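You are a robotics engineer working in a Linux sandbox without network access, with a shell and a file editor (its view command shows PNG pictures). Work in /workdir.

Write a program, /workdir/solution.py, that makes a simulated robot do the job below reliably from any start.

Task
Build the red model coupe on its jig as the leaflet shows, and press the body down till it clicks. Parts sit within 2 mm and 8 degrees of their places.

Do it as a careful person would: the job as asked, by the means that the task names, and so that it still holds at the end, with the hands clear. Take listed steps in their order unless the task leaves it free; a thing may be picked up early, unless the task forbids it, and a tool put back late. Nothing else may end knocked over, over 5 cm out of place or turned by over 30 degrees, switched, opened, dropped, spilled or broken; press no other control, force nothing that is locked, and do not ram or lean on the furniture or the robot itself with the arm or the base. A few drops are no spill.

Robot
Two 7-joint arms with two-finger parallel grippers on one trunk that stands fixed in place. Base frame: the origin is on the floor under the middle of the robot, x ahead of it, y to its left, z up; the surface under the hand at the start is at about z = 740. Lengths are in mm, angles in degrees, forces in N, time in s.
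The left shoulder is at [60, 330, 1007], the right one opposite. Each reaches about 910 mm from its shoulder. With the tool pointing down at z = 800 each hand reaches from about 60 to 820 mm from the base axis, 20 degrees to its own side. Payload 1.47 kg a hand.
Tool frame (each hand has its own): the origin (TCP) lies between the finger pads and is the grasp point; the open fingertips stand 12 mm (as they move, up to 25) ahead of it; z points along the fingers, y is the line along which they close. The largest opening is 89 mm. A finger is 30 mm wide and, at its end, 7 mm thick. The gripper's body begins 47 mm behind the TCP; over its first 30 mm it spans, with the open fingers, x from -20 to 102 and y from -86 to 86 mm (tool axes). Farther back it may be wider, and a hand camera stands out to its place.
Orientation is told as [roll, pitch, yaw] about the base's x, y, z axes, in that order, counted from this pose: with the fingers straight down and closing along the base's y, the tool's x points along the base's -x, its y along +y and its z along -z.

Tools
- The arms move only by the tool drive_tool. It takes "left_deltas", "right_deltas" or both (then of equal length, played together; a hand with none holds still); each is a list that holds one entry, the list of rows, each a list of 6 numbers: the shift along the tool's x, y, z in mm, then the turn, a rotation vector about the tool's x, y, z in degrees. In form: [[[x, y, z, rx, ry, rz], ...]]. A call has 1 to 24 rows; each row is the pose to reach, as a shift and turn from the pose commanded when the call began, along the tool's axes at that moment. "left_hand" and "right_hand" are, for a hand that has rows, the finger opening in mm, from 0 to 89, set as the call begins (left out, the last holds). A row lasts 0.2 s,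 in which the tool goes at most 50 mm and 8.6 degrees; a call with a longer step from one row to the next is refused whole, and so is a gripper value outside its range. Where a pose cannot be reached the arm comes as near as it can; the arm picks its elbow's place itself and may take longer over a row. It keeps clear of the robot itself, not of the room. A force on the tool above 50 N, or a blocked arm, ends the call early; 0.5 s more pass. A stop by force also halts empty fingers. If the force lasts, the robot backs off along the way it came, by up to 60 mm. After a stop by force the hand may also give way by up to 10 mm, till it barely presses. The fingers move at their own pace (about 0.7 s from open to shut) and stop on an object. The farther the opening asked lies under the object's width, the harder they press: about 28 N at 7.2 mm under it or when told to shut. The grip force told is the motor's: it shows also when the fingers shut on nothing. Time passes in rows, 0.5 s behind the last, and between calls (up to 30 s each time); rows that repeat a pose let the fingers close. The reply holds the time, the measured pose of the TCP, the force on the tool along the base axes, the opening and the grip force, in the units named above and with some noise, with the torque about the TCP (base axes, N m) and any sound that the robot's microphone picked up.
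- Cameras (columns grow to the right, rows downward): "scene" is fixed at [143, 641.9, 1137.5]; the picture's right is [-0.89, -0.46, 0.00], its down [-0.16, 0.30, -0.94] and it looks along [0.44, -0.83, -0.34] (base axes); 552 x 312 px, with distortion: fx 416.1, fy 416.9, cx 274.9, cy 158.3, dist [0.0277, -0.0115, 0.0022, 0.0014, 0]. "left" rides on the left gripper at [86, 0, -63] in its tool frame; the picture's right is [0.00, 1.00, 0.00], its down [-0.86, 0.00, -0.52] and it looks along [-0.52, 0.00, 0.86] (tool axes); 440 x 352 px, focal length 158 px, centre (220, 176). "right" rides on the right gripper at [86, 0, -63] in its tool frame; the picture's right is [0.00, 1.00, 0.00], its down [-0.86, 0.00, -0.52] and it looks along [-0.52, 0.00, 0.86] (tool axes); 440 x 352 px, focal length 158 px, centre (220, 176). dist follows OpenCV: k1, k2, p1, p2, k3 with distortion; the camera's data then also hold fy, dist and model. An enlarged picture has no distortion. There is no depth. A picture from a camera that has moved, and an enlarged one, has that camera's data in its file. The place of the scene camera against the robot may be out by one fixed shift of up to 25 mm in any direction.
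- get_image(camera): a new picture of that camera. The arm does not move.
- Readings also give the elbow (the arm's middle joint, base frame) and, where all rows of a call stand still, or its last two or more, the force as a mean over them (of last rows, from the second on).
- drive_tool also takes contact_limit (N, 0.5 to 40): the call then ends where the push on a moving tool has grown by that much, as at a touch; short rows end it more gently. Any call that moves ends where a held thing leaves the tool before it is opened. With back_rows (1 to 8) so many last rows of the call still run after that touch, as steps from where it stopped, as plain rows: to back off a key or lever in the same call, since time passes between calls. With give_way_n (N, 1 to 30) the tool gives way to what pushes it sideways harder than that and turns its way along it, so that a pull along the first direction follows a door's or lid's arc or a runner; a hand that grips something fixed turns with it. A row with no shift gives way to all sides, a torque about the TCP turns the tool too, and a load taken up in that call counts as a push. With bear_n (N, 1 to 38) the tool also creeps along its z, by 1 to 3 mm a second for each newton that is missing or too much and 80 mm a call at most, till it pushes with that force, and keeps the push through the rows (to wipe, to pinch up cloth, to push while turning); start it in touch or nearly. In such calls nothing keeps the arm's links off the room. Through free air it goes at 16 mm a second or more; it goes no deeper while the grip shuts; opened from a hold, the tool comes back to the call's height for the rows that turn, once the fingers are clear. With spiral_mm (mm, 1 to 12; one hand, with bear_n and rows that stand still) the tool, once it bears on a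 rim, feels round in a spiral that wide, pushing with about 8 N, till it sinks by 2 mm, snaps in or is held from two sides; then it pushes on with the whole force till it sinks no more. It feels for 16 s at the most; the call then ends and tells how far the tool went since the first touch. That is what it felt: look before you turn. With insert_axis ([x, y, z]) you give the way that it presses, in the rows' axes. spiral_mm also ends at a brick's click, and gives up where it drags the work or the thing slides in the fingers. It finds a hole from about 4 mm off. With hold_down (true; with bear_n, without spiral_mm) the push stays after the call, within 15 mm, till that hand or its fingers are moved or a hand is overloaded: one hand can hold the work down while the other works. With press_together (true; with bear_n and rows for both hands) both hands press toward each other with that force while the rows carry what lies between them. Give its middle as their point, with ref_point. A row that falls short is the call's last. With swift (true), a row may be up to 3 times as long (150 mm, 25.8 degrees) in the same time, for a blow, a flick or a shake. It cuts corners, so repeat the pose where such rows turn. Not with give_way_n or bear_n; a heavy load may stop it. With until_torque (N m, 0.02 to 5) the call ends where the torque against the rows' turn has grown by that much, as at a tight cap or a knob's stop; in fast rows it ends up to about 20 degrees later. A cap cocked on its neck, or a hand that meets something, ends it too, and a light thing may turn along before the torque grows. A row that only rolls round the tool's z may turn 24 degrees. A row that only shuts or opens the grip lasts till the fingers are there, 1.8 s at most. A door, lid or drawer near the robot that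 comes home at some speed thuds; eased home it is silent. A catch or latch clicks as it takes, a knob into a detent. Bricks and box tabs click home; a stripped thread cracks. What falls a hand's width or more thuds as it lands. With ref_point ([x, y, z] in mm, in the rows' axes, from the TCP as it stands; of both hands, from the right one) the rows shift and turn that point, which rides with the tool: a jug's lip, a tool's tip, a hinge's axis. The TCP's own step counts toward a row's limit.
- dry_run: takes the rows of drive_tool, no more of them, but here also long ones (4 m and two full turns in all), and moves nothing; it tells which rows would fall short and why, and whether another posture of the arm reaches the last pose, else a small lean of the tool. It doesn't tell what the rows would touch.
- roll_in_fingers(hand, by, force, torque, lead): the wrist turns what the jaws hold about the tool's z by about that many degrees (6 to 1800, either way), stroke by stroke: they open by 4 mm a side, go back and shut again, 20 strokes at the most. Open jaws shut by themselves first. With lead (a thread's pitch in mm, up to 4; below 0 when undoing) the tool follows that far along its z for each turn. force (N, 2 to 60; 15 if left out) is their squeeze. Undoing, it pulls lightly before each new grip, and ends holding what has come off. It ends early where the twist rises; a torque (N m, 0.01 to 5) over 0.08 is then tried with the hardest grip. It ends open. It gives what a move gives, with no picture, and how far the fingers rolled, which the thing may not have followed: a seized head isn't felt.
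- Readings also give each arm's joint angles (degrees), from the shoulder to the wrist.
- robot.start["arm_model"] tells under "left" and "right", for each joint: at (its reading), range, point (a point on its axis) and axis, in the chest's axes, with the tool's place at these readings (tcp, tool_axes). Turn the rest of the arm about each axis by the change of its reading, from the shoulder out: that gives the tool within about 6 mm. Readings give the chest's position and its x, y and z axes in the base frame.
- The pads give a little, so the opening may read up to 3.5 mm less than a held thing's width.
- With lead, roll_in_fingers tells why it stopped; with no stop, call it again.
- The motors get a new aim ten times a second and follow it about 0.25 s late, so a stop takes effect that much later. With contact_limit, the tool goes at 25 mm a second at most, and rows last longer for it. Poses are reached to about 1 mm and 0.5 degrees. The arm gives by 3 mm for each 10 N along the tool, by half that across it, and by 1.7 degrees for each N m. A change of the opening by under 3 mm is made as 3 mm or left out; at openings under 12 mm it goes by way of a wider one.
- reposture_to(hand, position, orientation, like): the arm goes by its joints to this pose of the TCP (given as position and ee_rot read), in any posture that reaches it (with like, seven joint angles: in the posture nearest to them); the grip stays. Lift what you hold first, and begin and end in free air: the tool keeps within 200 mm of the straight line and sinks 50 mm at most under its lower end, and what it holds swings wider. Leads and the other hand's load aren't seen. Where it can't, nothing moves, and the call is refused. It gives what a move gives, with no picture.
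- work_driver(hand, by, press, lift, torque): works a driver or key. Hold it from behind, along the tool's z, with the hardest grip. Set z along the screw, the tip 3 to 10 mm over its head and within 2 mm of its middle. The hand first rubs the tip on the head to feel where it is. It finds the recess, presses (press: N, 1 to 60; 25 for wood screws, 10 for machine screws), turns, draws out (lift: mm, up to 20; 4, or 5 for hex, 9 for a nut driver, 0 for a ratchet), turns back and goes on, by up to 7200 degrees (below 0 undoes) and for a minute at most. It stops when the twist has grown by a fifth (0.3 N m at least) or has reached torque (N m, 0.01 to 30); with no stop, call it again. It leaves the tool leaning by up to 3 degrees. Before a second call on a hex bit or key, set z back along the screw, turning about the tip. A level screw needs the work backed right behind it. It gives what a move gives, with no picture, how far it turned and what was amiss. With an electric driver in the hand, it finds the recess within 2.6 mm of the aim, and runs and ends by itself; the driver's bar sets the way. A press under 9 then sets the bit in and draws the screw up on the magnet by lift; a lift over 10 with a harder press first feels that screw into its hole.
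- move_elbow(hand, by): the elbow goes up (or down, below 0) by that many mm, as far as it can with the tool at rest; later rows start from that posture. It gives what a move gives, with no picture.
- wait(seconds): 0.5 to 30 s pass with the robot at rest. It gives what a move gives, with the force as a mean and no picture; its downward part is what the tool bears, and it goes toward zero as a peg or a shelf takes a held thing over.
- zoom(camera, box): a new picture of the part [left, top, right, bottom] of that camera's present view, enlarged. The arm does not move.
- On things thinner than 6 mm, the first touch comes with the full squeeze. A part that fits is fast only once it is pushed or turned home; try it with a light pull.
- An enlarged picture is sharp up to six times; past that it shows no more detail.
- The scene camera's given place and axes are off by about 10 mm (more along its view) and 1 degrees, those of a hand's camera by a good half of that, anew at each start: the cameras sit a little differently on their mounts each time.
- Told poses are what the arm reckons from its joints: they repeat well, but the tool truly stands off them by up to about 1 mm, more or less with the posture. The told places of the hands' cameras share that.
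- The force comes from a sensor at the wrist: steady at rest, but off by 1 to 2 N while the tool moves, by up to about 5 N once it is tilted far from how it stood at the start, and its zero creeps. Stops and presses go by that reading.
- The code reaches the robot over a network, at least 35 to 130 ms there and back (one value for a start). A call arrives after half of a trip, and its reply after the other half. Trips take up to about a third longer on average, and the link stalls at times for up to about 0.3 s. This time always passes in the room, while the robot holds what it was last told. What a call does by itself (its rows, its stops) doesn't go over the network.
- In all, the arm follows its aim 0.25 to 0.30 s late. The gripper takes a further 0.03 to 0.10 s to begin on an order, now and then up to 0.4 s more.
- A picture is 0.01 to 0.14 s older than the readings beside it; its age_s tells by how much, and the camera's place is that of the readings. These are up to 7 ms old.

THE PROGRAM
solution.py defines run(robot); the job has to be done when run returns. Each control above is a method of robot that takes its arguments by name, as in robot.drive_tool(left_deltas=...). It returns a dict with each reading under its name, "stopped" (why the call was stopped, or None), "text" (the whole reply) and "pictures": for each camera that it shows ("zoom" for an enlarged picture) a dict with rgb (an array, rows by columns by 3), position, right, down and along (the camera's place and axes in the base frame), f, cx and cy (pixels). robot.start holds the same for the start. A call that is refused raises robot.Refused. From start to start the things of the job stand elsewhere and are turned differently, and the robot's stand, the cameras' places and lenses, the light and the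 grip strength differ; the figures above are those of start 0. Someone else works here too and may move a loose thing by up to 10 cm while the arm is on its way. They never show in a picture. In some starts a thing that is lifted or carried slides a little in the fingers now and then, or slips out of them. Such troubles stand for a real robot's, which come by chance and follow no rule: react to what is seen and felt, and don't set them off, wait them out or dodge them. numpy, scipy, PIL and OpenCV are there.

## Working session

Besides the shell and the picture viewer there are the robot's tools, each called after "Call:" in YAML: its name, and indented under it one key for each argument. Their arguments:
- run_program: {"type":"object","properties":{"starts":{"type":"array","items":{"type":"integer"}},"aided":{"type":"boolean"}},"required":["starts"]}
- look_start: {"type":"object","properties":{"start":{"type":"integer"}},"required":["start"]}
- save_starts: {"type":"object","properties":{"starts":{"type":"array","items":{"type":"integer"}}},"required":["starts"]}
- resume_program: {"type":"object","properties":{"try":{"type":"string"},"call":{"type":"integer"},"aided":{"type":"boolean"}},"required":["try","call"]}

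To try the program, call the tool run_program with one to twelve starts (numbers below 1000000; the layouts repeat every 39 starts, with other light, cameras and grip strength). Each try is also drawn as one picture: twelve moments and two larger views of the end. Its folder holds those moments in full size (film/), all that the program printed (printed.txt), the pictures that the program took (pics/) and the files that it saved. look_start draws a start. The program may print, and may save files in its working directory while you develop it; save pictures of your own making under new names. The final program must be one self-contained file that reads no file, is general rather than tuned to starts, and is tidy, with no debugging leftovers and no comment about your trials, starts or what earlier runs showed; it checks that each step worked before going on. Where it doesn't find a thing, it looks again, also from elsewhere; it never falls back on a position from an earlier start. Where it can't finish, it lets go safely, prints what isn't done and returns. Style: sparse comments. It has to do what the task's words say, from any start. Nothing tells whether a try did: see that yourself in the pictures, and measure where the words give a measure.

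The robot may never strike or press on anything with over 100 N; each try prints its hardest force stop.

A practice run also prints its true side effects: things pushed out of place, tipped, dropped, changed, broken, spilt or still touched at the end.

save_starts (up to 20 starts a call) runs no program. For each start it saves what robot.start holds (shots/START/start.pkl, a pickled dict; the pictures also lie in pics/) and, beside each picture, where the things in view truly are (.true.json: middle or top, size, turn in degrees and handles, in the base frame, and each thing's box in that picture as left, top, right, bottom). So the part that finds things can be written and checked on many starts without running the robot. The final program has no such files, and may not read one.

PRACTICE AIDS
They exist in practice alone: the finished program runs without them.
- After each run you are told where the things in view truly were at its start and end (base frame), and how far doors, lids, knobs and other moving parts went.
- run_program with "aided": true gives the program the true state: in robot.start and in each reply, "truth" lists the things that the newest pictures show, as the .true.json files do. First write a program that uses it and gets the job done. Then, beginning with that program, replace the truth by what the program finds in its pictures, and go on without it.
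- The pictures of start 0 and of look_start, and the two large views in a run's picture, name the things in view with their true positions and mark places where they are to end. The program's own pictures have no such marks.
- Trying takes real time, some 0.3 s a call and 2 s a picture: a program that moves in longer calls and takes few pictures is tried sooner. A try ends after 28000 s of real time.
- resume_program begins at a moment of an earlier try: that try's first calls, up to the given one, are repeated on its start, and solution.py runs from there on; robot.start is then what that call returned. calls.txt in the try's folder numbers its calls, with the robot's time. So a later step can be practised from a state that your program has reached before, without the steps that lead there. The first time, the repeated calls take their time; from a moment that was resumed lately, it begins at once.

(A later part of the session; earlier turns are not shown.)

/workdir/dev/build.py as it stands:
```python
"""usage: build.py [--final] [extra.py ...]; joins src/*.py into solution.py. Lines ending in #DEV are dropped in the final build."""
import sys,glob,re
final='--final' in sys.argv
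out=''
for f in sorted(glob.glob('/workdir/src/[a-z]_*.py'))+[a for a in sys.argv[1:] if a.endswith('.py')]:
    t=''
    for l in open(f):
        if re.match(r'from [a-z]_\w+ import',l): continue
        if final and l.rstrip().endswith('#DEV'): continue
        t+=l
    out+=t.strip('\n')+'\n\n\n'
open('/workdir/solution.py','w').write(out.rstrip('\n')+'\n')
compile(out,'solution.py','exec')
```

Call:
run_program:
  starts: [29]

```text
start 29: the program ran to its end; ended at 162 s after 50 calls; force stops 0; side effects: none; picture: runs/034_start29/film.png
truly, at the start (base frame, mm): wheel set middle [608.0, 201.0, 759.0], turned 18.0 degrees; wheel set middle [569.0, -65.0, 759.0], turned 150.0 degrees; engine block middle [561.0, 115.0, 755.0], turned 6.0 degrees; intake plenum middle [640.0, -48.0, 754.0], turned 110.0 degrees; rear silencer middle [678.0, 236.0, 746.0], turned -89.0 degrees; spare wheel middle [575.0, -221.0, 751.0], turned 92.0 degrees; cockpit tub middle [786.0, -403.0, 758.0], turned -23.0 degrees; tan bucket seat middle [686.0, -211.0, 766.0], turned 0.0 degrees; tan bucket seat middle [583.0, -145.0, 766.0], turned 149.0 degrees; cockpit dashboard middle [669.0, -300.0, 757.0], turned 105.0 degrees; rear wing middle [560.0, -373.0, 746.0], turned -168.0 degrees; coupe body middle [792.0, -95.0, 770.0], turned -90.0 degrees; black floor pan middle [680.0, -95.0, 769.0], turned -90.0 degrees; coupe project board middle [720.0, -95.0, 753.0], turned -90.0 degrees
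truly, at the end (base frame, mm): wheel set middle [608.0, 201.0, 759.0], turned 18.0 degrees; wheel set middle [569.0, -65.0, 759.0], turned 150.0 degrees; engine block middle [561.0, 115.0, 755.0], turned 6.0 degrees; intake plenum middle [640.0, -48.0, 754.0], turned 110.0 degrees; rear silencer middle [678.0, 236.0, 746.0], turned -89.0 degrees; spare wheel middle [575.0, -221.0, 751.0], turned 92.0 degrees; cockpit tub middle [786.0, -403.0, 758.0], turned -23.0 degrees; tan bucket seat middle [686.0, -211.0, 766.0], turned 0.0 degrees; tan bucket seat middle [583.0, -145.0, 766.0], turned 149.0 degrees; cockpit dashboard middle [669.0, -300.0, 757.0], turned 105.0 degrees; rear wing middle [560.0, -373.0, 746.0], turned -168.0 degrees; coupe body middle [792.0, -95.0, 770.0], turned -90.0 degrees; folded blue t-shirt middle [655.0, 602.0, 771.0], turned -89.0 degrees; black floor pan middle [680.0, -95.0, 769.0], turned -90.0 degrees; folded blue t-shirt middle [663.0, 607.0, 750.0], turned -91.0 degrees; coupe project board middle [720.0, -95.0, 753.0], turned -90.0 degrees
 -0.3  0.4 -0.2 -0.   0.1] None
right 530 -220 0 before [ -88.   58.   91.  153. -156.   43.  104.] out? False
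  straight right [ 13.  15.   0.  71.   0. 141.   0.] [  8.  -3.   5. 115.   0.  68.   0.] [-0.4 -0.  -0.3 -0.2  0.1  0.3] None
    after [  8.  -3.   5. 115.   0.  68.   0.]
right 530 -220 1 before [-61.  35.  84. 118. -40.  64.  28.] out? False
  straight right [ 13.  15.   0. 120.   0.  54.  -0.] [  4.   1.  10. 122.  -0.  57.   0.] [ 0.  -0.2 -0.6 -0.  -0.  -0.1] None
    after [  4.   1.  10. 122.  -0.  57.   0.]
right 450 -30 0 before [-17.  32.  61. 158.  14. -64. -31.] out? False
  straight right [ 38.  15.   0. 164.   0. -56.   0.] [ 42.   7.  -4. 164.  -1. -56.   1.] [ 0.4 -0.3 -0.8  0.1  0.1 -0.1] None
    after [ 42.   7.  -4. 164.  -1. -56.   1.]
right 450 -30 1 before [-34.  65.  97. 113. -64.  86.  42.] out? False
  straight right [ 38.  15.   0. 115.   0.  43.  -0.] [ 34.   3.   4. 120.   0.  57.   0.] [-0.2 -0.  -0.6  0.2  0.   0.1] None
    after [ 34.   3.   4. 120.   0.  57.   0.]
right 420 -350 0 before [  14.  -35.  -25.  172. -173.   25.  160.] out? False
  straight right [ -3.  15.   0.  71.   0. 145.  -0.] [  7.  -3. -10. 115.  -0.  68.   0.] [-0.6 -0.   0.3  0.   0.2 -0.2] None
    after [  7.  -3. -10. 115.  -0.  68.   0.]
right 420 -350 1 before [ 49. -25. -50. 144. -23.  55.  19.] out? False
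  straight right [ -3.  15.   0. 143.   0.  56.  -0.] [ -3. -22.  -0. 145.   0.  57.  -0.] [ 0.7 -0.1  0.5  0.2  0.   0. ] None
    after [ -3. -22.  -0. 145.   0.  57.  -0.]
left 450 20 0 before [-17.  34.  62. 157.  14. -64. -33.] out? False
  straight left [ 38.  15.   0. 162.   0. -56.   0.] [ 43.   7.  -5. 163.  -1. -55.   1.] [ 0.2 -0.   0.2 -0.  -0.1  0.3] None
    after [ 43.   7.  -5. 163.  -1. -55.   1.]
left 450 20 1 before [-74. -31. 104. 115.  34.  62. -24.] out? False
  straight left [ 38.  15.   0. 117.   0.  56.   0.] [ 28.   4.  11. 119.  -1.  57.   1.] [ 0.1  0.3  0.4  0.2 -0.  -0.1] None
    after [ 28.   4.  11. 119.  -1.  57.   1.]
left 560 250 0 before [ 61.  31. -58. 156. -13. -62.  30.] out? False
  straight left [  9.  15.   0. 161.   0. -55.   0.] [  4.   8.   6. 162.   0. -55.  -1.] [ 0.5  0.4 -0.4 -0.2 -0.1 -0. ] None
    after [  4.   8.   6. 162.   0. -55.  -1.]
left 560 250 1 before [ 65.  21. -61. 114.  22.  57. -16.] out? False
  straight left [  9.  15.   0. 117.   0.  58.   0.] [  2.   5.   7. 117.  -1.  58.   1.] [-0.3  0.8 -0.1  0.2 -0.  -0. ] None
    after [  2.   5.   7. 117.  -1.  58.   1.]
```

```bash
cd /workdir && wc -l src/*.py && cat src/d_arm.py src/d_table.py && cat dev/x_flip.py
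```

```text
   181 src/a_geom.py
   198 src/b_shapes.py
   271 src/c_fit.py
   207 src/d_arm.py
   108 src/d_table.py
   121 src/e_cal.py
   110 src/f_kit.py
   206 src/g_find.py
   140 src/h_plan.py
   155 src/i_bench.py
   183 src/j_hands.py
   272 src/k_build.py
  2152 total
from b_shapes import *  #DEV
from c_fit import *  #DEV

# ---------------------------------------------------------------- the arms

DOWN = turn(y=180)


class Stuck(Exception):
    """The job cannot go on."""


class Setback(Exception):
    """A step went wrong and is to be begun again."""


class OutOfReach(Setback):
    """Another pose may serve."""


def tool_pose(position, yaw=0.0, pitch=0.0):
    return shift(*position) @ turn(z=yaw) @ turn(y=-pitch) @ DOWN


def lean_of(tools):
    return np.degrees(np.arccos(np.clip(-tools[..., 2, 2], -1, 1)))


def yaw_of(tools):
    """The yaw that is left once the tool's lean is undone."""
    return heading(-tools[..., :2, 0] - tools[..., :2, 2] * tools[..., 2:3, 0] / (1.000001 - tools[..., 2:3, 2]))


class Arm:
    def __init__(self, robot, side):
        self.robot, self.side = robot, side
        self.sign = 1 if side == "left" else -1
        self.shoulder = np.add(robot.start["chest position"], robot.start["arm_model"][side]["point"][0])
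        self.mount = np.eye(4)  # the camera's true pose in its told one
        self.offset = np.zeros(3)  # brings this arm's readings into the frame that both arms share
        self.load = np.zeros((0, 3))  # the corners of what it holds
        self.barred = []  # poses that it failed to reach
        self.heard = ""
        self.lens = View(robot.start["pictures"][side])
        self.bias_terms = np.c_[np.diag([0.1, 0.1, 1, 0.1, 0.1, 0.1]), np.zeros(6)]
        self.read(robot.start)
        self.reconcile(self.lens)
        self.told_aim, self.arrivals = self.told, 1

    def read(self, reply):
        self.reply, self.fresh = reply, not reply["stopped"]
        self.heard += str(reply.get("heard", ""))
        self.opening, self.squeeze, self.joints = (reply[f"{self.side}_{name}"] for name in ("opening", "grip_force", "joint angles"))
        self.force = np.array(reply[f"{self.side}_contact_force"], float)
        roll, pitch, yaw = reply[f"{self.side}_ee_rot"]
        self.told = shift(*reply[f"{self.side}_position"]) @ turn(z=yaw) @ turn(y=pitch) @ turn(x=roll) @ DOWN
        return reply

    def reconcile(self, view):
        """Pictures tell the tool's place otherwise than readings do: by a shift fixed in the room and one fixed on the hand."""
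        gap = (view.given @ inv(CAMERA) - self.told)[:3, 3]
        self.bias_terms = np.vstack([self.bias_terms, np.c_[np.eye(3), self.told[:3, :3], gap]])
        self.room_bias, self.hand_bias = np.linalg.lstsq(self.bias_terms[:, :6], self.bias_terms[:, 6], rcond=None)[0].reshape(2, 3)
        self.fresh = False

    def place(self, view):
        view.tool = shift(*self.offset - self.room_bias) @ view.given @ inv(CAMERA) @ shift(*-self.hand_bias)
        view.pose = view.tool @ CAMERA @ self.mount

    @property
    def pose(self):
        return shift(*self.offset) @ self.told

    @property
    def aim(self):
        """The pose last commanded, which the next rows start from."""
        return shift(*self.offset) @ self.told_aim

    def stretch(self, tools):
        """The distance from shoulder to wrist."""
        axis = tools[..., :3, 2]
        to_wrist = tools[..., :3, 3] - 247 * axis - self.shoulder
        axial = (to_wrist * axis).sum(-1)
        return np.hypot(axial, norm(np.cross(to_wrist, axis), axis=-1) - 76)

    def bearing(self, tools):
        return heading(tools[..., :3, 3] - 150 * tools[..., :3, 2] - self.shoulder)

    def wrist_turn(self, tools):
        """From 0 to 360; the last joint's stops lie at both ends."""
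        return (yaw_of(tools) - self.bearing(tools)) % 360

    def strain(self, tools):
        """Zero for an easy pose, infinite for one out of reach."""
        stretch, wound = self.stretch(tools), abs(self.wrist_turn(tools) - 180)
        inward = -(unit(tools[..., :2, 3] - self.shoulder[:2]) * tools[..., :2, 2]).sum(-1)
        nearness = np.maximum([(stretch - 600) / 36, (310 - stretch) / 50, (wound - 140) / 26, (inward - 0.2) / 0.5], 0)
        reached = nearness.max(0) < 1
        for pose in self.barred:
            reached &= (abs(tools - pose)[..., :3, :] > (0.12, 0.12, 0.12, 45)).any((-1, -2))
        return np.where(reached, (nearness ** 2).sum(0), np.inf)

    def drive(self, poses, opening=None, **options):
        """Tells whether the rows ran to their end."""
        if opening is not None:
            options[f"{self.side}_hand"] = float(np.clip(opening, 0, WIDEST))
        rows = np.array([untwist(inv(self.aim) @ pose) for pose in poses])
        stopped = self.read(self.robot.drive_tool(**{f"{self.side}_deltas": [rows.tolist()]}, **options))["stopped"]
        said = [l.replace("the force on the tool changed by as much as", "touch#").split("#")[0][:130] for l in self.reply["text"].split("\n") if not l.startswith(("left_", "right_", "chest", "clock", "stops so", "hardest")) and "joints allow" not in l]  #DEV
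        if said: print("   said", said, self.force)  #DEV
        self.told_aim, start = self.told_aim @ twist(rows[-1]), self.told_aim
        if stopped:  # the aim is left on the rows' line, as far along as the tool got
            line = np.vstack([np.linspace(a, b, 30) for a, b in zip([0 * rows[0], *rows], rows)])
            self.told_aim = start @ twist(line[norm(line - untwist(inv(start) @ self.told), axis=1).argmin()])
            self.arrivals = 0
        if not close(self.aim, self.pose, 2.5 + 0.7 * norm(self.force), 2):
            self.told_aim, self.arrivals = self.told, 1
        return not stopped

    def arrive(self):
        """At rest in free air the tool stands, on average, where it is aimed."""
        self.arrivals = min(self.arrivals + 1, 10)
        self.told_aim = self.told_aim @ twist(untwist(inv(self.aim) @ self.pose) / self.arrivals)

    def leg(self, start, goal, stride=35.0):
        """Even steps from one pose to another, turning the way that keeps the wrist off its stops."""
        lean0, lean1 = (unit(np.cross(-UP, tool[:3, 2])) * lean_of(tool) for tool in (start, goal))
        yaw = yaw_of(start)
        swing = (yaw_of(goal) - yaw + 180) % 360 - 180
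        wound = 180 + self.sign * self.joints[6] + swing + self.bearing(start) - self.bearing(goal)
        swing += 360 * round((self.wrist_turn(goal) - wound) / 360)
        count = int(max(norm((goal - start)[:3, 3]) / stride, np.hypot(swing, norm(lean1 - lean0)) / 6.5)) + 1
        return [shift(*(start + (goal - start) * t)[:3, 3]) @ turn(*(lean0 + (lean1 - lean0) * t)) @ turn(z=yaw + swing * t) @ DOWN
                for t in np.arange(1, count + 1) / count]

    def move(self, *goals, opening=None, stride=40.0, **options):
        """Goes through the poses and comes to rest; tells whether it got there."""
        path = [self.aim]
        for goal in goals:
            step = untwist(inv(path[-1]) @ goal)
            count = int(max(norm(step[:3]) / stride, norm(step[3:]) / 7.5)) + 1
            path += [path[-1] @ twist(step * t) for t in np.arange(1, count + 1) / count]
        path = path[1:] + 3 * path[-1:]
        for first in range(0, len(path), 24):
            if not close(self.aim, path[first], 49, 8.5) or not self.drive(path[first:first + 24], opening, **options):
                return False
        return close(self.pose, goals[-1], 4, 3)

    def glide(self, *goals, **options):
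        """Moves through free air; tells whether it got there."""
        if self.move(*goals, **options):
            self.arrive()
            return True
        if self.reply["stopped"]:
            raise Setback(f"the {self.side} arm was stopped on its way")
        return False

    def straighten(self, goal):
        """Goes by the joints to the posture with the elbow over the line from shoulder to wrist."""
        bend = self.joints[5] * np.cos(np.radians(self.joints[4])) + lean_of(self.pose) - lean_of(goal)
        like = np.array([-self.sign * self.bearing(goal), 15, 0, self.joints[3], 0, bend, self.sign * (self.wrist_turn(goal) - 180)])
        told = shift(*-self.offset) @ goal
        orientation = Rotation.from_matrix((told @ DOWN)[:3, :3]).as_euler("xyz", degrees=True)
        self.read(self.robot.reposture_to(hand=self.side, position=told[:3, 3].tolist(), orientation=orientation.tolist(), like=like.tolist()))
        self.told_aim, self.arrivals = (told, 5) if close(told, self.told, 2.5, 2) else (self.told, 1)
        print("  straight", self.side, like.round(), np.round(self.joints), untwist(inv(goal) @ self.pose).round(1), self.reply["stopped"])  #DEV

    def grip(self, opening):
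        self.drive([self.aim] * 2, opening)

    def zoom(self, pixel, half_height):
        half = np.clip(half_height, self.lens.size[1] / 12, self.lens.size[1] / 2) * self.lens.size / self.lens.size[1]
        pixel = np.clip(pixel, half, self.lens.size - half)
        window = np.r_[pixel - half, pixel + half].round().astype(int).tolist()
        for _ in range(5):  # the arm may still be creeping
            view = View(self.robot.zoom(camera=self.side, box=window)["pictures"]["zoom"])
            if self.fresh:
                self.reconcile(view)
            self.place(view)
            before, self.told = self.told, shift(*-self.offset) @ view.tool
            if close(before, self.told, 0.28, 0.18):
                break
        view.opening = self.opening
        view.blockers = [(FINGER, pose) for pose in finger_poses(view.tool, self.opening)]
        view.call = getattr(self.robot, "n", 0)  #DEV
        return view

    def look(self, points, border=4.0):
        """An enlarged picture that holds the points."""
        in_camera = apply(inv(self.pose @ CAMERA @ self.mount), points)
        pixels = self.lens.pixels(in_camera)
        low, high = pixels.min(0), pixels.max(0)
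        half = ((high - low) / 2 / self.lens.size).max() * self.lens.size[1]
        return self.zoom((low + high) / 2, half + border * self.lens.focal / max(in_camera[:, 2].mean(), 50))

    def look_wide(self):
        return self.zoom(self.lens.size / 2, self.lens.size[1] / 2)

    def viewpoint(self, eye, yaw, pitch=0.0):
        """The tool's pose that puts the camera at the eye."""
        return tool_pose(eye, yaw, pitch) @ shift(*-CAMERA[:3, 3])

    def eased(self, tool, pivot):
        """The pose tipped about the pivot, toward the shoulder, as far as the reach demands."""
        axis = unit(np.cross(pivot - self.shoulder, UP))
        tools = np.array([shift(*pivot) @ turn(*axis * tip) @ shift(*-pivot) @ tool for tip in range(0, 40, 3)])
        return tools[np.argmin(self.strain(tools) + 0.1 * np.arange(len(tools)))]
from d_arm import *  #DEV

# ---------------------------------------------------------------- what is on the table, and the ways round it

WORK_AREA = 600.0  # to either side of the jig; a wall may stand beyond


class Part:
    def __init__(self, kind, pose):
        self.kind, self.shape, self.pose = kind, kind.shape, pose
        self.step = None  # that it was fitted in
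        self.failed_grips = []
        self.clarity = 0.0  # how well its edges showed at the last close look

    @property
    def middle(self):
        return apply(self.pose, self.shape.middle)


class Table:
    def __init__(self):
        self.jig = self.leaflet = None
        self.parts = []

    @property
    def level(self):
        return TABLE_HEIGHT if self.jig is None else self.jig[2, 3] + TABLE_Z

    def loose(self, kind):
        return [part for part in self.parts[::-1] if part.kind is kind and not part.step]

    def near_car(self, point):
        return (abs(apply(inv(self.jig), point)[:2]) < (125, 75)).all()

    def things(self, without=None):
        fixed = [(PAN, self.jig), (BOARD, self.jig), (LEAFLET, self.leaflet)]
        return [thing for thing in fixed if thing[1] is not None] + [(part.shape, part.pose) for part in self.parts if part is not without]

    def hiding(self, view, shape, pose):
        """The view with the fingers and everything on the table in its way, but for this one thing."""
        view = copy.copy(view)
        view.blockers = view.blockers[:2] + [(other, shift(z=-1.0) @ at) for other, at in self.things() if other is not shape or at is not pose]
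        return view

    def depth_in_leaflet(self, points, wider):
        x, y, z = np.moveaxis(apply(inv(self.leaflet), points), -1, 0)
        return np.minimum(x - z * LEAFLET_SLOPE, 2 * (LEAFLET_HALF_WIDTH + wider - abs(y)))

    def room(self, tools, narrow, wide, without=None):
        """How far the hand stays from everything in each of these poses, which lie near one another."""
        cloud = np.vstack([apply(pose, shape.cloud) for shape, pose in self.things(without)])
        boxes = hand_boxes(narrow, wide)
        corners = tools[:, None, :3, 3] + hand_corners(narrow, wide) @ tools[:, :3, :3].transpose(0, 2, 1)
        local = apply(inv(self.jig), corners)
        floor = np.minimum(local[..., 2] - TABLE_Z, np.maximum(beyond_board(local).max(2), local[..., 2] - MAT_Z))
        leaflet = -0.85 * self.depth_in_leaflet(corners, 0) - 2
        room = (np.minimum(floor, leaflet) - 6 * (hand_corners(narrow, wide)[:, 2] < -40)).min(1)
        above = room > 0
        if above.any():
            distance = norm((cloud - tools[above, :3, 3].mean(0))[:, :2], axis=1)
            fingers = room_around(tools[above], boxes[:4], cloud[distance < wide / 2 + 65])
            palm = room_around(tools[above], boxes[4:], cloud[distance < 220][::4]) - 9
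            room[above] = np.min([room[above], fingers, palm], axis=0)
        return room

    def cleared(self, arm, tool):
        """The pose raised over everything, kept near the board and drawn back from the leaflet."""
        corners = np.vstack([hand_corners(0, WIDEST), arm.load])
        tops = [apply(part.pose, part.shape.corners)[:, 2].max() for part in self.parts]
        tool = shift(z=max(max(tops + [self.level + 52]) + 10 - apply(tool, corners)[:, 2].min(), 0)) @ tool
        if self.jig is not None:
            along = apply(inv(self.jig) @ tool, corners)[:, 0]
            tool = shift(*(min(WORK_AREA - along.max(), 0) + max(-WORK_AREA - along.min(), 0)) * self.jig[:3, 0]) @ tool
        if self.leaflet is None:
            return tool
        depth = self.depth_in_leaflet(apply(tool, corners), 44).max() + 12
        return shift(*-max(depth, 0) * self.leaflet[:3, 0]) @ tool

    def admits(self, arm, tool):
        return arm.strain(tool) < np.inf and close(tool, self.cleared(arm, tool), 0.5, 1)

    def untangle(self, arm):
        """As the arm works, its elbow drifts aside and its wrist may flip over; this undoes both in free air."""
        inward, clear = (arm.shoulder - arm.aim[:3, 3]) * [1, 1, 0], self.cleared(arm, arm.aim)
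        if abs(arm.joints[4]) > 120:
            spot = clear[:3, 3] + inward - 460 * unit(inward) + 100 * UP
            goal = tool_pose(spot, heading(-inward) + 180)
            arm.glide(clear, *arm.leg(shift(z=100) @ clear, goal @ turn(y=-35)))  # with the hand near the forearm's line, it swings less
        elif abs(arm.joints[2]) > 28:
            goal = shift(*0.04 * inward + 30 * UP) @ clear
            arm.glide(goal)
        else:
            return
        with suppress(arm.robot.Refused):
            arm.straighten(goal)

    def travel(self, arm, goal, opening=None):
        """Goes up, across over everything, and down."""
        for _ in range(2):
            self.untangle(arm)
            start, end = self.cleared(arm, arm.aim), self.cleared(arm, goal)
            if opening is not None and abs(opening - arm.opening) > 2 and not close(start, arm.aim, 3, 1):
                arm.glide(start)
            if arm.glide(start, *(self.cleared(arm, pose) for pose in arm.leg(start, end)), goal, opening=opening):
                return
            print("  travel fell short", untwist(inv(goal) @ arm.pose).round(1), arm.reply[f"{arm.side}_joint angles"], arm.stretch(goal).round(), arm.wrist_turn(goal).round(), lean_of(goal).round())  #DEV
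        arm.barred.append(goal)
        raise OutOfReach(f"the {arm.side} arm did not get there")
def run(robot):
    np.set_printoptions(suppress=True,linewidth=200,legacy='1.25')
    b=Builder(robot); t=b.table
    for arm,spots in zip(b.arms,([(530,-220),(450,-30),(420,-350)],[(450,20),(560,250)])):
        b.make_way(arm)
        for k,(x,y) in enumerate(spots):
          for mode in (0,1):
            p=np.array([x,y,900.]); out=unit((p-arm.shoulder)*[1,1,0]); side=np.cross(UP,out); yaw=heading(out)+180
            pose=lambda o,s: shift(*p)@turn(*(-o*side+s*out))@turn(z=yaw)@DOWN
            t.travel(arm,pose(0,0))
            sg=1 if k%2 else -1
            path=[pose(25,40*sg),pose(60,25*sg),pose(65,0)]+[pose(0,0)]*mode
            arm.move(*path)
            print(arm.side,x,y,mode,'before',np.round(arm.joints),'out?',(pose(0,0)@turn(y=-35))[:3,2]@out>0)
            t.untangle(arm); print('    after',np.round(arm.joints))
```

```bash
cd /workdir && sed -i 's/goal @ turn(y=-35)))  # with/goal @ turn(y=35)))  # with/' src/d_table.py && grep -n "turn(y=35)" src/d_table.py && python3 dev/build.py dev/x_flip.py && ls runs 2>/dev/null | tail -3; ls; cat */034*/printed.txt 2>/dev/null | head -60
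```

```text
88:            arm.glide(clear, *arm.leg(shift(z=100) @ clear, goal @ turn(y=35)))  # with the hand near the forearm's line, it swings less
033_start68
033_start75
034_start29
dev
pics
runs
shots
solution.py
src
start0
  straight right [ -3.  15.   0. 104.   0.  73. 177.] [-59.  -3.  54. 106.   3.  76. 175.] [ 0.3 -0.3  0.4 -0.2 -0.   0.1] None
right 530 -220 0 before [ -88.   58.   91.  153. -156.   43.  104.] out? False
  straight right [ 13.  15.   0.  71.   0. 141.   0.] [  8.  -3.   5. 115.   0.  68.   0.] [-0.4 -0.  -0.3 -0.2  0.1  0.3] None
    after [  8.  -3.   5. 115.   0.  68.   0.]
right 530 -220 1 before [-61.  35.  84. 118. -40.  64.  28.] out? False
  straight right [ 13.  15.   0. 120.   0.  54.  -0.] [  4.   1.  10. 122.  -0.  57.   0.] [ 0.  -0.2 -0.6 -0.  -0.  -0.1] None
    after [  4.   1.  10. 122.  -0.  57.   0.]
right 450 -30 0 before [-17.  32.  61. 158.  14. -64. -31.] out? False
  straight right [ 38.  15.   0. 164.   0. -56.   0.] [ 42.   7.  -4. 164.  -1. -56.   1.] [ 0.4 -0.3 -0.8  0.1  0.1 -0.1] None
    after [ 42.   7.  -4. 164.  -1. -56.   1.]
right 450 -30 1 before [-34.  65.  97. 113. -64.  86.  42.] out? False
  straight right [ 38.  15.   0. 115.   0.  43.  -0.] [ 34.   3.   4. 120.   0.  57.   0.] [-0.2 -0.  -0.6  0.2  0.   0.1] None
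    after [ 34.   3.   4. 120.   0.  57.   0.]
right 420 -350 0 before [  14.  -35.  -25.  172. -173.   25.  160.] out? False
  straight right [ -3.  15.   0.  71.   0. 145.  -0.] [  7.  -3. -10. 115.  -0.  68.   0.] [-0.6 -0.   0.3  0.   0.2 -0.2] None
    after [  7.  -3. -10. 115.  -0.  68.   0.]
right 420 -350 1 before [ 49. -25. -50. 144. -23.  55.  19.] out? False
  straight right [ -3.  15.   0. 143.   0.  56.  -0.] [ -3. -22.  -0. 145.   0.  57.  -0.] [ 0.7 -0.1  0.5  0.2  0.   0. ] None
    after [ -3. -22.  -0. 145.   0.  57.  -0.]
left 450 20 0 before [-17.  34.  62. 157.  14. -64. -33.] out? False
  straight left [ 38.  15.   0. 162.   0. -56.   0.] [ 43.   7.  -5. 163.  -1. -55.   1.] [ 0.2 -0.   0.2 -0.  -0.1  0.3] None
    after [ 43.   7.  -5. 163.  -1. -55.   1.]
left 450 20 1 before [-74. -31. 104. 115.  34.  62. -24.] out? False
  straight left [ 38.  15.   0. 117.   0.  56.   0.] [ 28.   4.  11. 119.  -1.  57.   1.] [ 0.1  0.3  0.4  0.2 -0.  -0.1] None
    after [ 28.   4.  11. 119.  -1.  57.   1.]
left 560 250 0 before [ 61.  31. -58. 156. -13. -62.  30.] out? False
  straight left [  9.  15.   0. 161.   0. -55.   0.] [  4.   8.   6. 162.   0. -55.  -1.] [ 0.5  0.4 -0.4 -0.2 -0.1 -0. ] None
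    after [  4.   8.   6. 162.   0. -55.  -1.]
left 560 250 1 before [ 65.  21. -61. 114.  22.  57. -16.] out? False
  straight left [  9.  15.   0. 117.   0.  58.   0.] [  2.   5.   7. 117.  -1.  58.   1.] [-0.3  0.8 -0.1  0.2 -0.  -0. ] None
    after [  2.   5.   7. 117.  -1.  58.   1.]
```

Call:
run_program:
  starts: [29]

```text
start 29: the program ran to its end; ended at 161 s after 50 calls; force stops 0; side effects: none; picture: runs/035_start29/film.png
truly, at the start (base frame, mm): wheel set middle [608.0, 201.0, 759.0], turned 18.0 degrees; wheel set middle [569.0, -65.0, 759.0], turned 150.0 degrees; engine block middle [561.0, 115.0, 755.0], turned 6.0 degrees; intake plenum middle [640.0, -48.0, 754.0], turned 110.0 degrees; rear silencer middle [678.0, 236.0, 746.0], turned -89.0 degrees; spare wheel middle [575.0, -221.0, 751.0], turned 92.0 degrees; cockpit tub middle [786.0, -403.0, 758.0], turned -23.0 degrees; tan bucket seat middle [686.0, -211.0, 766.0], turned 0.0 degrees; tan bucket seat middle [583.0, -145.0, 766.0], turned 149.0 degrees; cockpit dashboard middle [669.0, -300.0, 757.0], turned 105.0 degrees; rear wing middle [560.0, -373.0, 746.0], turned -168.0 degrees; coupe body middle [792.0, -95.0, 770.0], turned -90.0 degrees; black floor pan middle [680.0, -95.0, 769.0], turned -90.0 degrees; coupe project board middle [720.0, -95.0, 753.0], turned -90.0 degrees
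truly, at the end (base frame, mm): wheel set middle [608.0, 201.0, 759.0], turned 18.0 degrees; wheel set middle [569.0, -65.0, 759.0], turned 150.0 degrees; engine block middle [561.0, 115.0, 755.0], turned 6.0 degrees; intake plenum middle [640.0, -48.0, 754.0], turned 110.0 degrees; rear silencer middle [678.0, 236.0, 746.0], turned -89.0 degrees; spare wheel middle [575.0, -221.0, 751.0], turned 92.0 degrees; cockpit tub middle [786.0, -403.0, 758.0], turned -23.0 degrees; tan bucket seat middle [686.0, -211.0, 766.0], turned 0.0 degrees; tan bucket seat middle [583.0, -145.0, 766.0], turned 149.0 degrees; cockpit dashboard middle [669.0, -300.0, 757.0], turned 105.0 degrees; rear wing middle [560.0, -373.0, 746.0], turned -168.0 degrees; coupe body middle [792.0, -95.0, 770.0], turned -90.0 degrees; folded blue t-shirt middle [655.0, 602.0, 771.0], turned -89.0 degrees; black floor pan middle [680.0, -95.0, 769.0], turned -90.0 degrees; folded blue t-shirt middle [663.0, 607.0, 750.0], turned -91.0 degrees; coupe project board middle [720.0, -95.0, 753.0], turned -90.0 degrees
 -0.3  0.4 -0.2 -0.   0.1] None
right 530 -220 0 before [ -88.   58.   91.  153. -156.   43.  104.] out? False
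  straight right [ 13.  15.   0. 143.   0.  52.   0.] [  9.  -3.   4. 114.   0.  69.  -0.] [ 0.2  0.1 -0.4  0.1 -0.3  0.2] None
    after [  9.  -3.   4. 114.   0.  69.  -0.]
right 530 -220 1 before [-61.  35.  84. 118. -40.  64.  28.] out? False
  straight right [ 13.  15.   0. 120.   0.  54.  -0.] [  8.   1.   5. 122.  -0.  57.   0.] [ 0.1  0.4  0.4 -0.1 -0.2 -0.1] None
    after [  8.   1.   5. 122.  -0.  57.   0.]
right 450 -30 0 before [-19.  34.  62. 158.  14. -64. -33.] out? False
  straight right [ 38.  15.   0. 163.   0. -56.  -0.] [ 42.   6.  -4. 164.   0. -56.   0.] [ 0.8  0.   0.2 -0.2 -0.1 -0.1] None
    after [ 42.   6.  -4. 164.   0. -56.   0.]
right 450 -30 1 before [-34.  65.  97. 113. -64.  86.  42.] out? False
  straight right [ 38.  15.   0. 115.   0.  43.  -0.] [ 34.   3.   4. 120.  -0.  57.   0.] [ 0.3  0.4 -0.4  0.1  0.   0.3] None
    after [ 34.   3.   4. 120.  -0.  57.   0.]
right 420 -350 0 before [  14.  -35.  -24.  172. -174.   25.  161.] out? False
  straight right [ -3.  15.   0. 116.   0.  67.  -0.] [ -4.  -3.   1. 115.   0.  68.  -0.] [ 0.1  0.   0.1 -0.  -0.2 -0.3] None
    after [ -4.  -3.   1. 115.   0.  68.  -0.]
right 420 -350 1 before [ 49. -25. -50. 144. -24.  54.  19.] out? False
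  straight right [ -3.  15.   0. 144.   0.  56.  -0.] [ -3. -22.  -0. 145.  -0.  57.   0.] [-0.3 -0.2  0.5 -0.1  0.1  0.1] None
    after [ -3. -22.  -0. 145.  -0.  57.   0.]
left 450 20 0 before [-18.  34.  62. 157.  15. -64. -34.] out? False
  straight left [ 38.  15.   0. 162.   0. -56.   0.] [ 42.   7.  -4. 163.  -1. -55.   1.] [-0.3  0.1 -0.1 -0.  -0.1  0. ] None
    after [ 42.   7.  -4. 163.  -1. -55.   1.]
left 450 20 1 before [-74. -31. 104. 115.  35.  62. -25.] out? False
  straight left [ 38.  15.   0. 117.   0.  55.   0.] [ 26.   4.  12. 119.  -1.  57.   1.] [ 0.2  0.5  0.6  0.1  0.1 -0.1] None
    after [ 26.   4.  12. 119.  -1.  57.   1.]
left 560 250 0 before [ 60.  31. -57. 156. -13. -63.  30.] out? False
  straight left [  9.  15.   0. 161.   0. -55.   0.] [  5.   8.   4. 162.   0. -55.  -1.] [ 0.1 -0.2 -0.1 -0.   0.  -0.1] None
    after [  5.   8.   4. 162.   0. -55.  -1.]
left 560 250 1 before [ 64.  20. -60. 114.  22.  57. -15.] out? False
  straight left [  9.  15.   0. 117.   0.  58.   0.] [  4.   5.   5. 117.  -0.  58.   0.] [ 0.4 -0.3  0.1 -0.2  0.  -0.1] None
    after [  4.   5.   5. 117.  -0.  58.   0.]
```

```bash
cd /workdir && python3 dev/build.py dev/x_rec.py && cat src/k_build.py
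```

```text
from j_hands import *  #DEV

# ---------------------------------------------------------------- building

ROOF = (0, 0, 40.6)  # on the body, between its catches
HARDEST_PRESS = 42.0  # N
SPIRAL = np.array([apply(turn(z=450 * radius), [radius, 0, 0])[:2] for radius in 0.4 * np.sqrt(np.arange(1, 33))])


def leeway(kind):
    """How far over its place a part may stand once it is put there; the body rests on its catches."""
    return 2.8 if kind is BODY else 1.5


def in_place(kind, miss):
    return norm(miss[:2]) < 1.9 and abs(miss[2]) < leeway(kind) and norm(miss[3:]) < 6


class Builder(Hands):
    def __init__(self, robot):
        super().__init__(robot)
        self.refusal = robot.Refused
        self.clicked = False

    def steps_left(self):
        return [step for step in STEPS if not any(part.step == step for part in self.table.parts)]

    def base(self, step):
        """The shape and the pose of what the step's part goes on."""
        return next(((part.shape, part.pose) for part in self.table.parts if part.step and part.kind is step.base), (PAN, self.table.jig))

    def goal(self, step):
        return self.base(step)[1] @ shift(*step.place)

    def candidates(self, kind):
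        """What may be a part of this kind: where it was last seen, on the car, and anywhere on the table."""
        table, ruled_out = self.table, []
        last_seen = next((part.middle for part in table.loose(kind)), np.zeros(3))
        yield from table.loose(kind)[:1]
        for surveys in range(3):
            if surveys == (0 if table.near_car(last_seen) else 1):
                yield from self.rummage(kind, last_seen)
            views = self.survey([step.kind for step in self.steps_left()], ruled_out)
            for _ in range(3):
                for part in table.loose(kind):
                    ruled_out.append((kind, part.middle))
                    yield part
                table.parts += [Part(*found) for found in find_parts([kind], views, table.jig, ruled_out)]

    def locate(self, kind):
        for part in self.candidates(kind):
            if self.examine(part):
                return part
            self.table.parts.remove(part)
        raise Stuck(f"no {kind.name} was found")

    def sight(self, arm, step):
        """Trues the arm's readings against what the part goes on, close by its place."""
        (shape, pose), goal = self.base(step), self.goal(step)
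        near = shape.points[norm(shape.points - step.place, axis=1) < step.kind.shape.radius + 35]
        view = self.table.hiding(arm.look(apply(pose, near), 4), shape, pose)
        seen = best_fit(shape, [view], [shift(z=z) @ pose for z in (0, -1, 1)], lattice(3, 0.5), (1, 1, 0.6, 0.01, 0.01, 0.1))
        got, due = edge_tally(shape, [view], seen)
        print("sight", (apply(seen, step.place) - goal[:3, 3]).round(1), round(got), round(got / due, 2))  #DEV
        note("sight", [view], self.hold.part, seen=seen, base=step.base and step.base.name)  #DEV
        if got > max(0.3 * due, 20):
            error, ray = apply(seen, step.place) - goal[:3, 3], unit(goal[:3, 3] - view.eye)
            arm.offset = arm.offset - error + 0.6 * ray * error[2] / ray[2]  # one picture tells little of the height

    def headroom(self, part, goal):
        """How far over its goal the part is clear of what stands there."""
        low, high = part.shape.corners.min(0), part.shape.corners.max(0)
        points = np.vstack([apply(inv(goal) @ pose, shape.cloud) for shape, pose in self.table.things(part)])
        beneath = ((points > low - 2) & (points < high + 2))[:, :2].all(1)
        return max(points[beneath, 2].max(initial=low[2]) - low[2], 5)

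    def feel_for_hole(self, arm, tool):
        """Slides the part, bearing lightly on what stopped it, along a spiral; gives the shift at which it sinks."""
        level, unloaded = (arm.pose - tool)[2, 3], arm.force
        for pair in SPIRAL.reshape(-1, 2, 2):
            if not arm.drive([shift(*aside, level - 1.3) @ tool for aside in pair[[0, 1, 1]]]) or norm((arm.force - unloaded)[:2]) > TOUCH:
                print("   feel held", level.round(1), pair[1].round(1), (arm.force - unloaded).round(1))  #DEV
                break
            if (arm.pose - tool)[2, 3] < level - 0.7:
                print("   feel sank", level.round(1), pair[1].round(1), (arm.pose - tool)[:3, 3].round(1))  #DEV
                return (arm.pose - tool)[:2, 3]
        return None

    def lower(self, arm, tool, headroom):
        tool = shift(*0.25 * unit((arm.shoulder - tool[:3, 3])[:2])) @ tool  # a push bends the arm outward
        for height in (8, 5, 2):
            if not arm.move(shift(z=headroom + height) @ tool, stride=4, contact_limit=TOUCH):
                return
            arm.arrive()
        for _ in range(3):
            arm.move(shift(z=-0.3) @ tool, stride=1, contact_limit=0.75 * TOUCH)
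            height, kind = (arm.pose - tool)[2, 3], self.hold.part.kind
            caught = height > leeway(kind) and not self.hold.lost and not (kind is AXLE and height > 8)  # a tyre would tip the pan
            aside = self.feel_for_hole(arm, tool) if caught else None
            if aside is None:
                return
            tool = shift(*aside) @ tool

    def fit(self, plan, step):
        """Lowers the held part into its place and lets go; tells whether that worked from this grip."""
        hold = self.hold
        arm, part = hold.arm, hold.part
        headroom = self.headroom(part, plan.goal)
        offsets = iter((0, 1.2, -1.2, 0))  # toward the camera, the way in which its pictures tell least
        for _ in range(4):
            cost, tool = plan.fitting(arm, hold.held, hold.width)
            if cost > REGRIP_COST + 1 and cost >= plan.setting_down(arm, hold.held, hold.width, self.free_spot(part))[0]:
                return False
            if not close(arm.pose, shift(z=headroom + 9) @ tool, 8, 10):
                try:
                    self.go(arm, shift(z=headroom + 9) @ tool)
                except OutOfReach:
                    continue
            hold.set(hold.held)
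            self.sight(arm, step)
            self.look_in_hand()
            now, tool = plan.fitting(arm, hold.held, hold.width)
            if now > cost + 3 or not close(arm.pose, shift(z=headroom + 9) @ tool, 20, 20):
                continue
            self.lower(arm, shift(*next(offsets) * unit(tool[:2, 0])) @ tool, headroom)
            self.look_in_hand()
            miss = misplacement(part.kind, part.pose, plan.goal)
            print("miss", round(now, 1), miss.round(1), arm.force)  #DEV
            if norm(miss[:2]) < 2.8 and miss[2] < leeway(part.kind) and norm(miss[3:]) < 6:
                self.release()
                return True
            arm.move(shift(z=headroom + 9) @ tool, stride=4)
        return False

    def sits(self, part, step, views):
        """Whether the views show the part in its place."""
        shape, pose = self.base(step)
        seen = refine(shape, [self.table.hiding(view, shape, pose) for view in views], pose, (1.2, 0.8, 0.5), (0.3, 0.3, 0.3, 0.01, 0.01, 0.05))
        goal = seen @ shift(*step.place)
        views = [self.table.hiding(view, part.shape, part.pose) for view in views]
        fit = best_fit(part.shape, views, [goal, part.pose], lattice(3, 0.5, (-1, 0, 1, 2, 4)), (2, 2, 2, 4, 4, 4))
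        miss, support = misplacement(part.kind, fit, goal), edge_support(part.shape, views, fit)
        print("check", part.kind.name[:5], miss.round(1), support.round(2), "base", (seen - pose)[:3, 3].round(1))  #DEV
        was, part.pose = part.pose, fit; note("check", views, part); part.pose = was  #DEV
        if support < 0.6 * part.clarity or not in_place(part.kind, miss):
            return False
        part.pose = pose @ inv(seen) @ fit
        return True

    def check(self, part, step, arm=None):
        return any(self.sits(part, step, [self.look_at(eye, part, 16) for eye in self.tour(part, count, arm)]) for count in (2, 3))

    def askew(self, part, step):
        """Whether the part would carry what goes on it too far from its place."""
        places = [other.place for other in STEPS if other.base is part.kind]
        return not self.clicked and any(norm((apply(part.pose, place) - apply(self.goal(step), place))[:2]) > 1.6 for place in places)

    def review(self):
        """Looks over the fitted parts that still show; one that was knocked out of place counts as loose again."""
        fitted = sorted((part for part in self.table.parts if part.step), key=lambda part: STEPS.index(part.step))
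        for part in [part for part in fitted if part.kind is BODY] or fitted:
            if part.step and not self.check(part, part.step):
                was = part.pose, part.clarity
                found = self.examine(part)
                if in_place(part.kind, misplacement(part.kind, part.pose, self.goal(part.step))) or not found and part.clarity > 0.45:
                    part.pose, part.clarity = was
                    continue
                print(f"The {part.kind.name} is out of its place.")
                for other in [part] + [other for other in fitted if other.step and other.step.base is part.kind]:
                    other.step = None
                self.table.parts.sort(key=lambda other: other is part)

    def press(self, body):
        """Presses on the roof with shut fingers, harder and harder, till the body clicks."""
        for along in (0, 8, -10):
            if any("snap" in arm.heard or "click" in arm.heard for arm in self.arms):
                break
            roof = apply(body.pose @ shift(along), ROOF)
            options = [(arm, arm.eased(tool_pose(roof + UP * tip_reach(0), heading(body.pose[:3, 1]) + way), roof)) for arm in self.arms for way in (0, 180)]
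            arm, tool = min(options, key=lambda option: option[0].strain(option[1]) + lean_of(option[1]) + norm(option[0].pose - option[1]) / 500)
            self.go(arm, shift(z=25) @ tool, 0)
            arm.move(shift(z=3) @ tool, stride=5, contact_limit=TOUCH)
            unloaded = arm.force
            for _ in range(30):
                push = arm.force - unloaded
                if "snap" in arm.heard or "click" in arm.heard or push[2] > HARDEST_PRESS or not arm.drive([shift(*0.3 * push[:2], -1.5) @ arm.aim] * 2):
                    break
            print("press", arm.side, push.round(1), arm.heard, (arm.pose - tool)[:3, 3].round(1))  #DEV
            arm.move(tool, shift(z=15) @ tool, stride=4)
        self.clicked = any("snap" in arm.heard or "click" in arm.heard for arm in self.arms)

    def obstacle(self, plan, hindered):
        """A loose part, none of those hindered themselves, that lies where the plan's part or the fingers have to go."""
        pose, limit = (plan.goal, 1.5 if plan.direct.min() < 8 else 30) if any(plan.picks()) else (plan.part.pose, 65)
        cloud = apply(pose, plan.part.shape.cloud)
        gaps = {part: part.shape.distance(apply(inv(part.pose), cloud)).min() for part in self.table.parts
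                if not part.step and part not in hindered and part.middle[2] < self.table.jig[2, 3] + 8}
        return min((part for part in gaps if gaps[part] < limit), key=gaps.get, default=None)

    def put_aside(self, part, hindered, wary):
        print("note obstacle", part.kind.name)  #DEV
        if not self.examine(part):
            self.table.parts.remove(part)
            return
        plan = Plan(self.table, self.arms, part, part.kind.lying(np.eye(4), self.free_spot(part)))
        if obstacle := self.obstacle(plan, hindered + [part]):
            self.put_aside(obstacle, hindered + [part], wary)
        else:
            self.pick(plan, wary)
            self.set_down(plan)

    def carry_out(self, step, wary):
        print("=====", step.kind.name)  #DEV
        part = self.locate(step.kind)
        miss = misplacement(part.kind, part.pose, self.goal(step))
        arm = None
        there = norm(miss[:3]) < 3.5 and self.check(part, step) or in_place(part.kind, miss)
        if not there or wary and self.askew(part, step):
            for other in self.arms:
                other.heard = ""
            plan = Plan(self.table, self.arms, part, self.goal(step))
            if obstacle := self.obstacle(plan, [part]):
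                self.put_aside(obstacle, [part], wary)
                return
            square = self.pick(plan, wary)
            arm = self.hold.arm
            if not (square and self.fit(plan, step)):
                self.set_down(plan)
                return
            if not self.check(part, step, arm):
                self.review()
                raise Setback(f"the {part.kind.name} does not sit in its place")
            if wary and self.askew(part, step):
                raise Setback(f"the {part.kind.name} sits askew")
        if part.kind is BODY:
            self.press(part)
            if not self.clicked:
                raise Stuck("the body does not click")
            self.check(part, step, arm)
        part.step = step
        if [left.kind for left in self.steps_left()[:1]] == [BODY]:
            self.review()

    def build(self):
        self.set_up()
        tries = dict.fromkeys(STEPS, 0)
        while self.steps_left():
            step = self.steps_left()[0]
            tries[step] += 1
            if tries[step] > 14:
                raise Stuck(f"the {step.kind.name} could not be fitted")
            try:
                self.carry_out(step, tries[step] % 3 != 0)
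            except (Setback, self.refusal) as setback:
                print(f"Trying again: {setback}.")
                self.let_go()

    def clear_hands(self):
        self.let_go()
        for arm in sorted(self.arms, key=lambda arm: -arm.sign * arm.pose[1, 3]):
            with suppress(Setback):
                self.park(arm, 400, 300, 1130)


def run(robot):
    builder = Builder(robot)
    try:
        builder.build()
        print("The coupe is built and its body has clicked home.")
    except (Stuck, Setback, robot.Refused) as trouble:
        print(f"Not done: {trouble}. Still to be fitted: {', '.join(step.kind.name for step in builder.steps_left())}.")
    builder.clear_hands()
```

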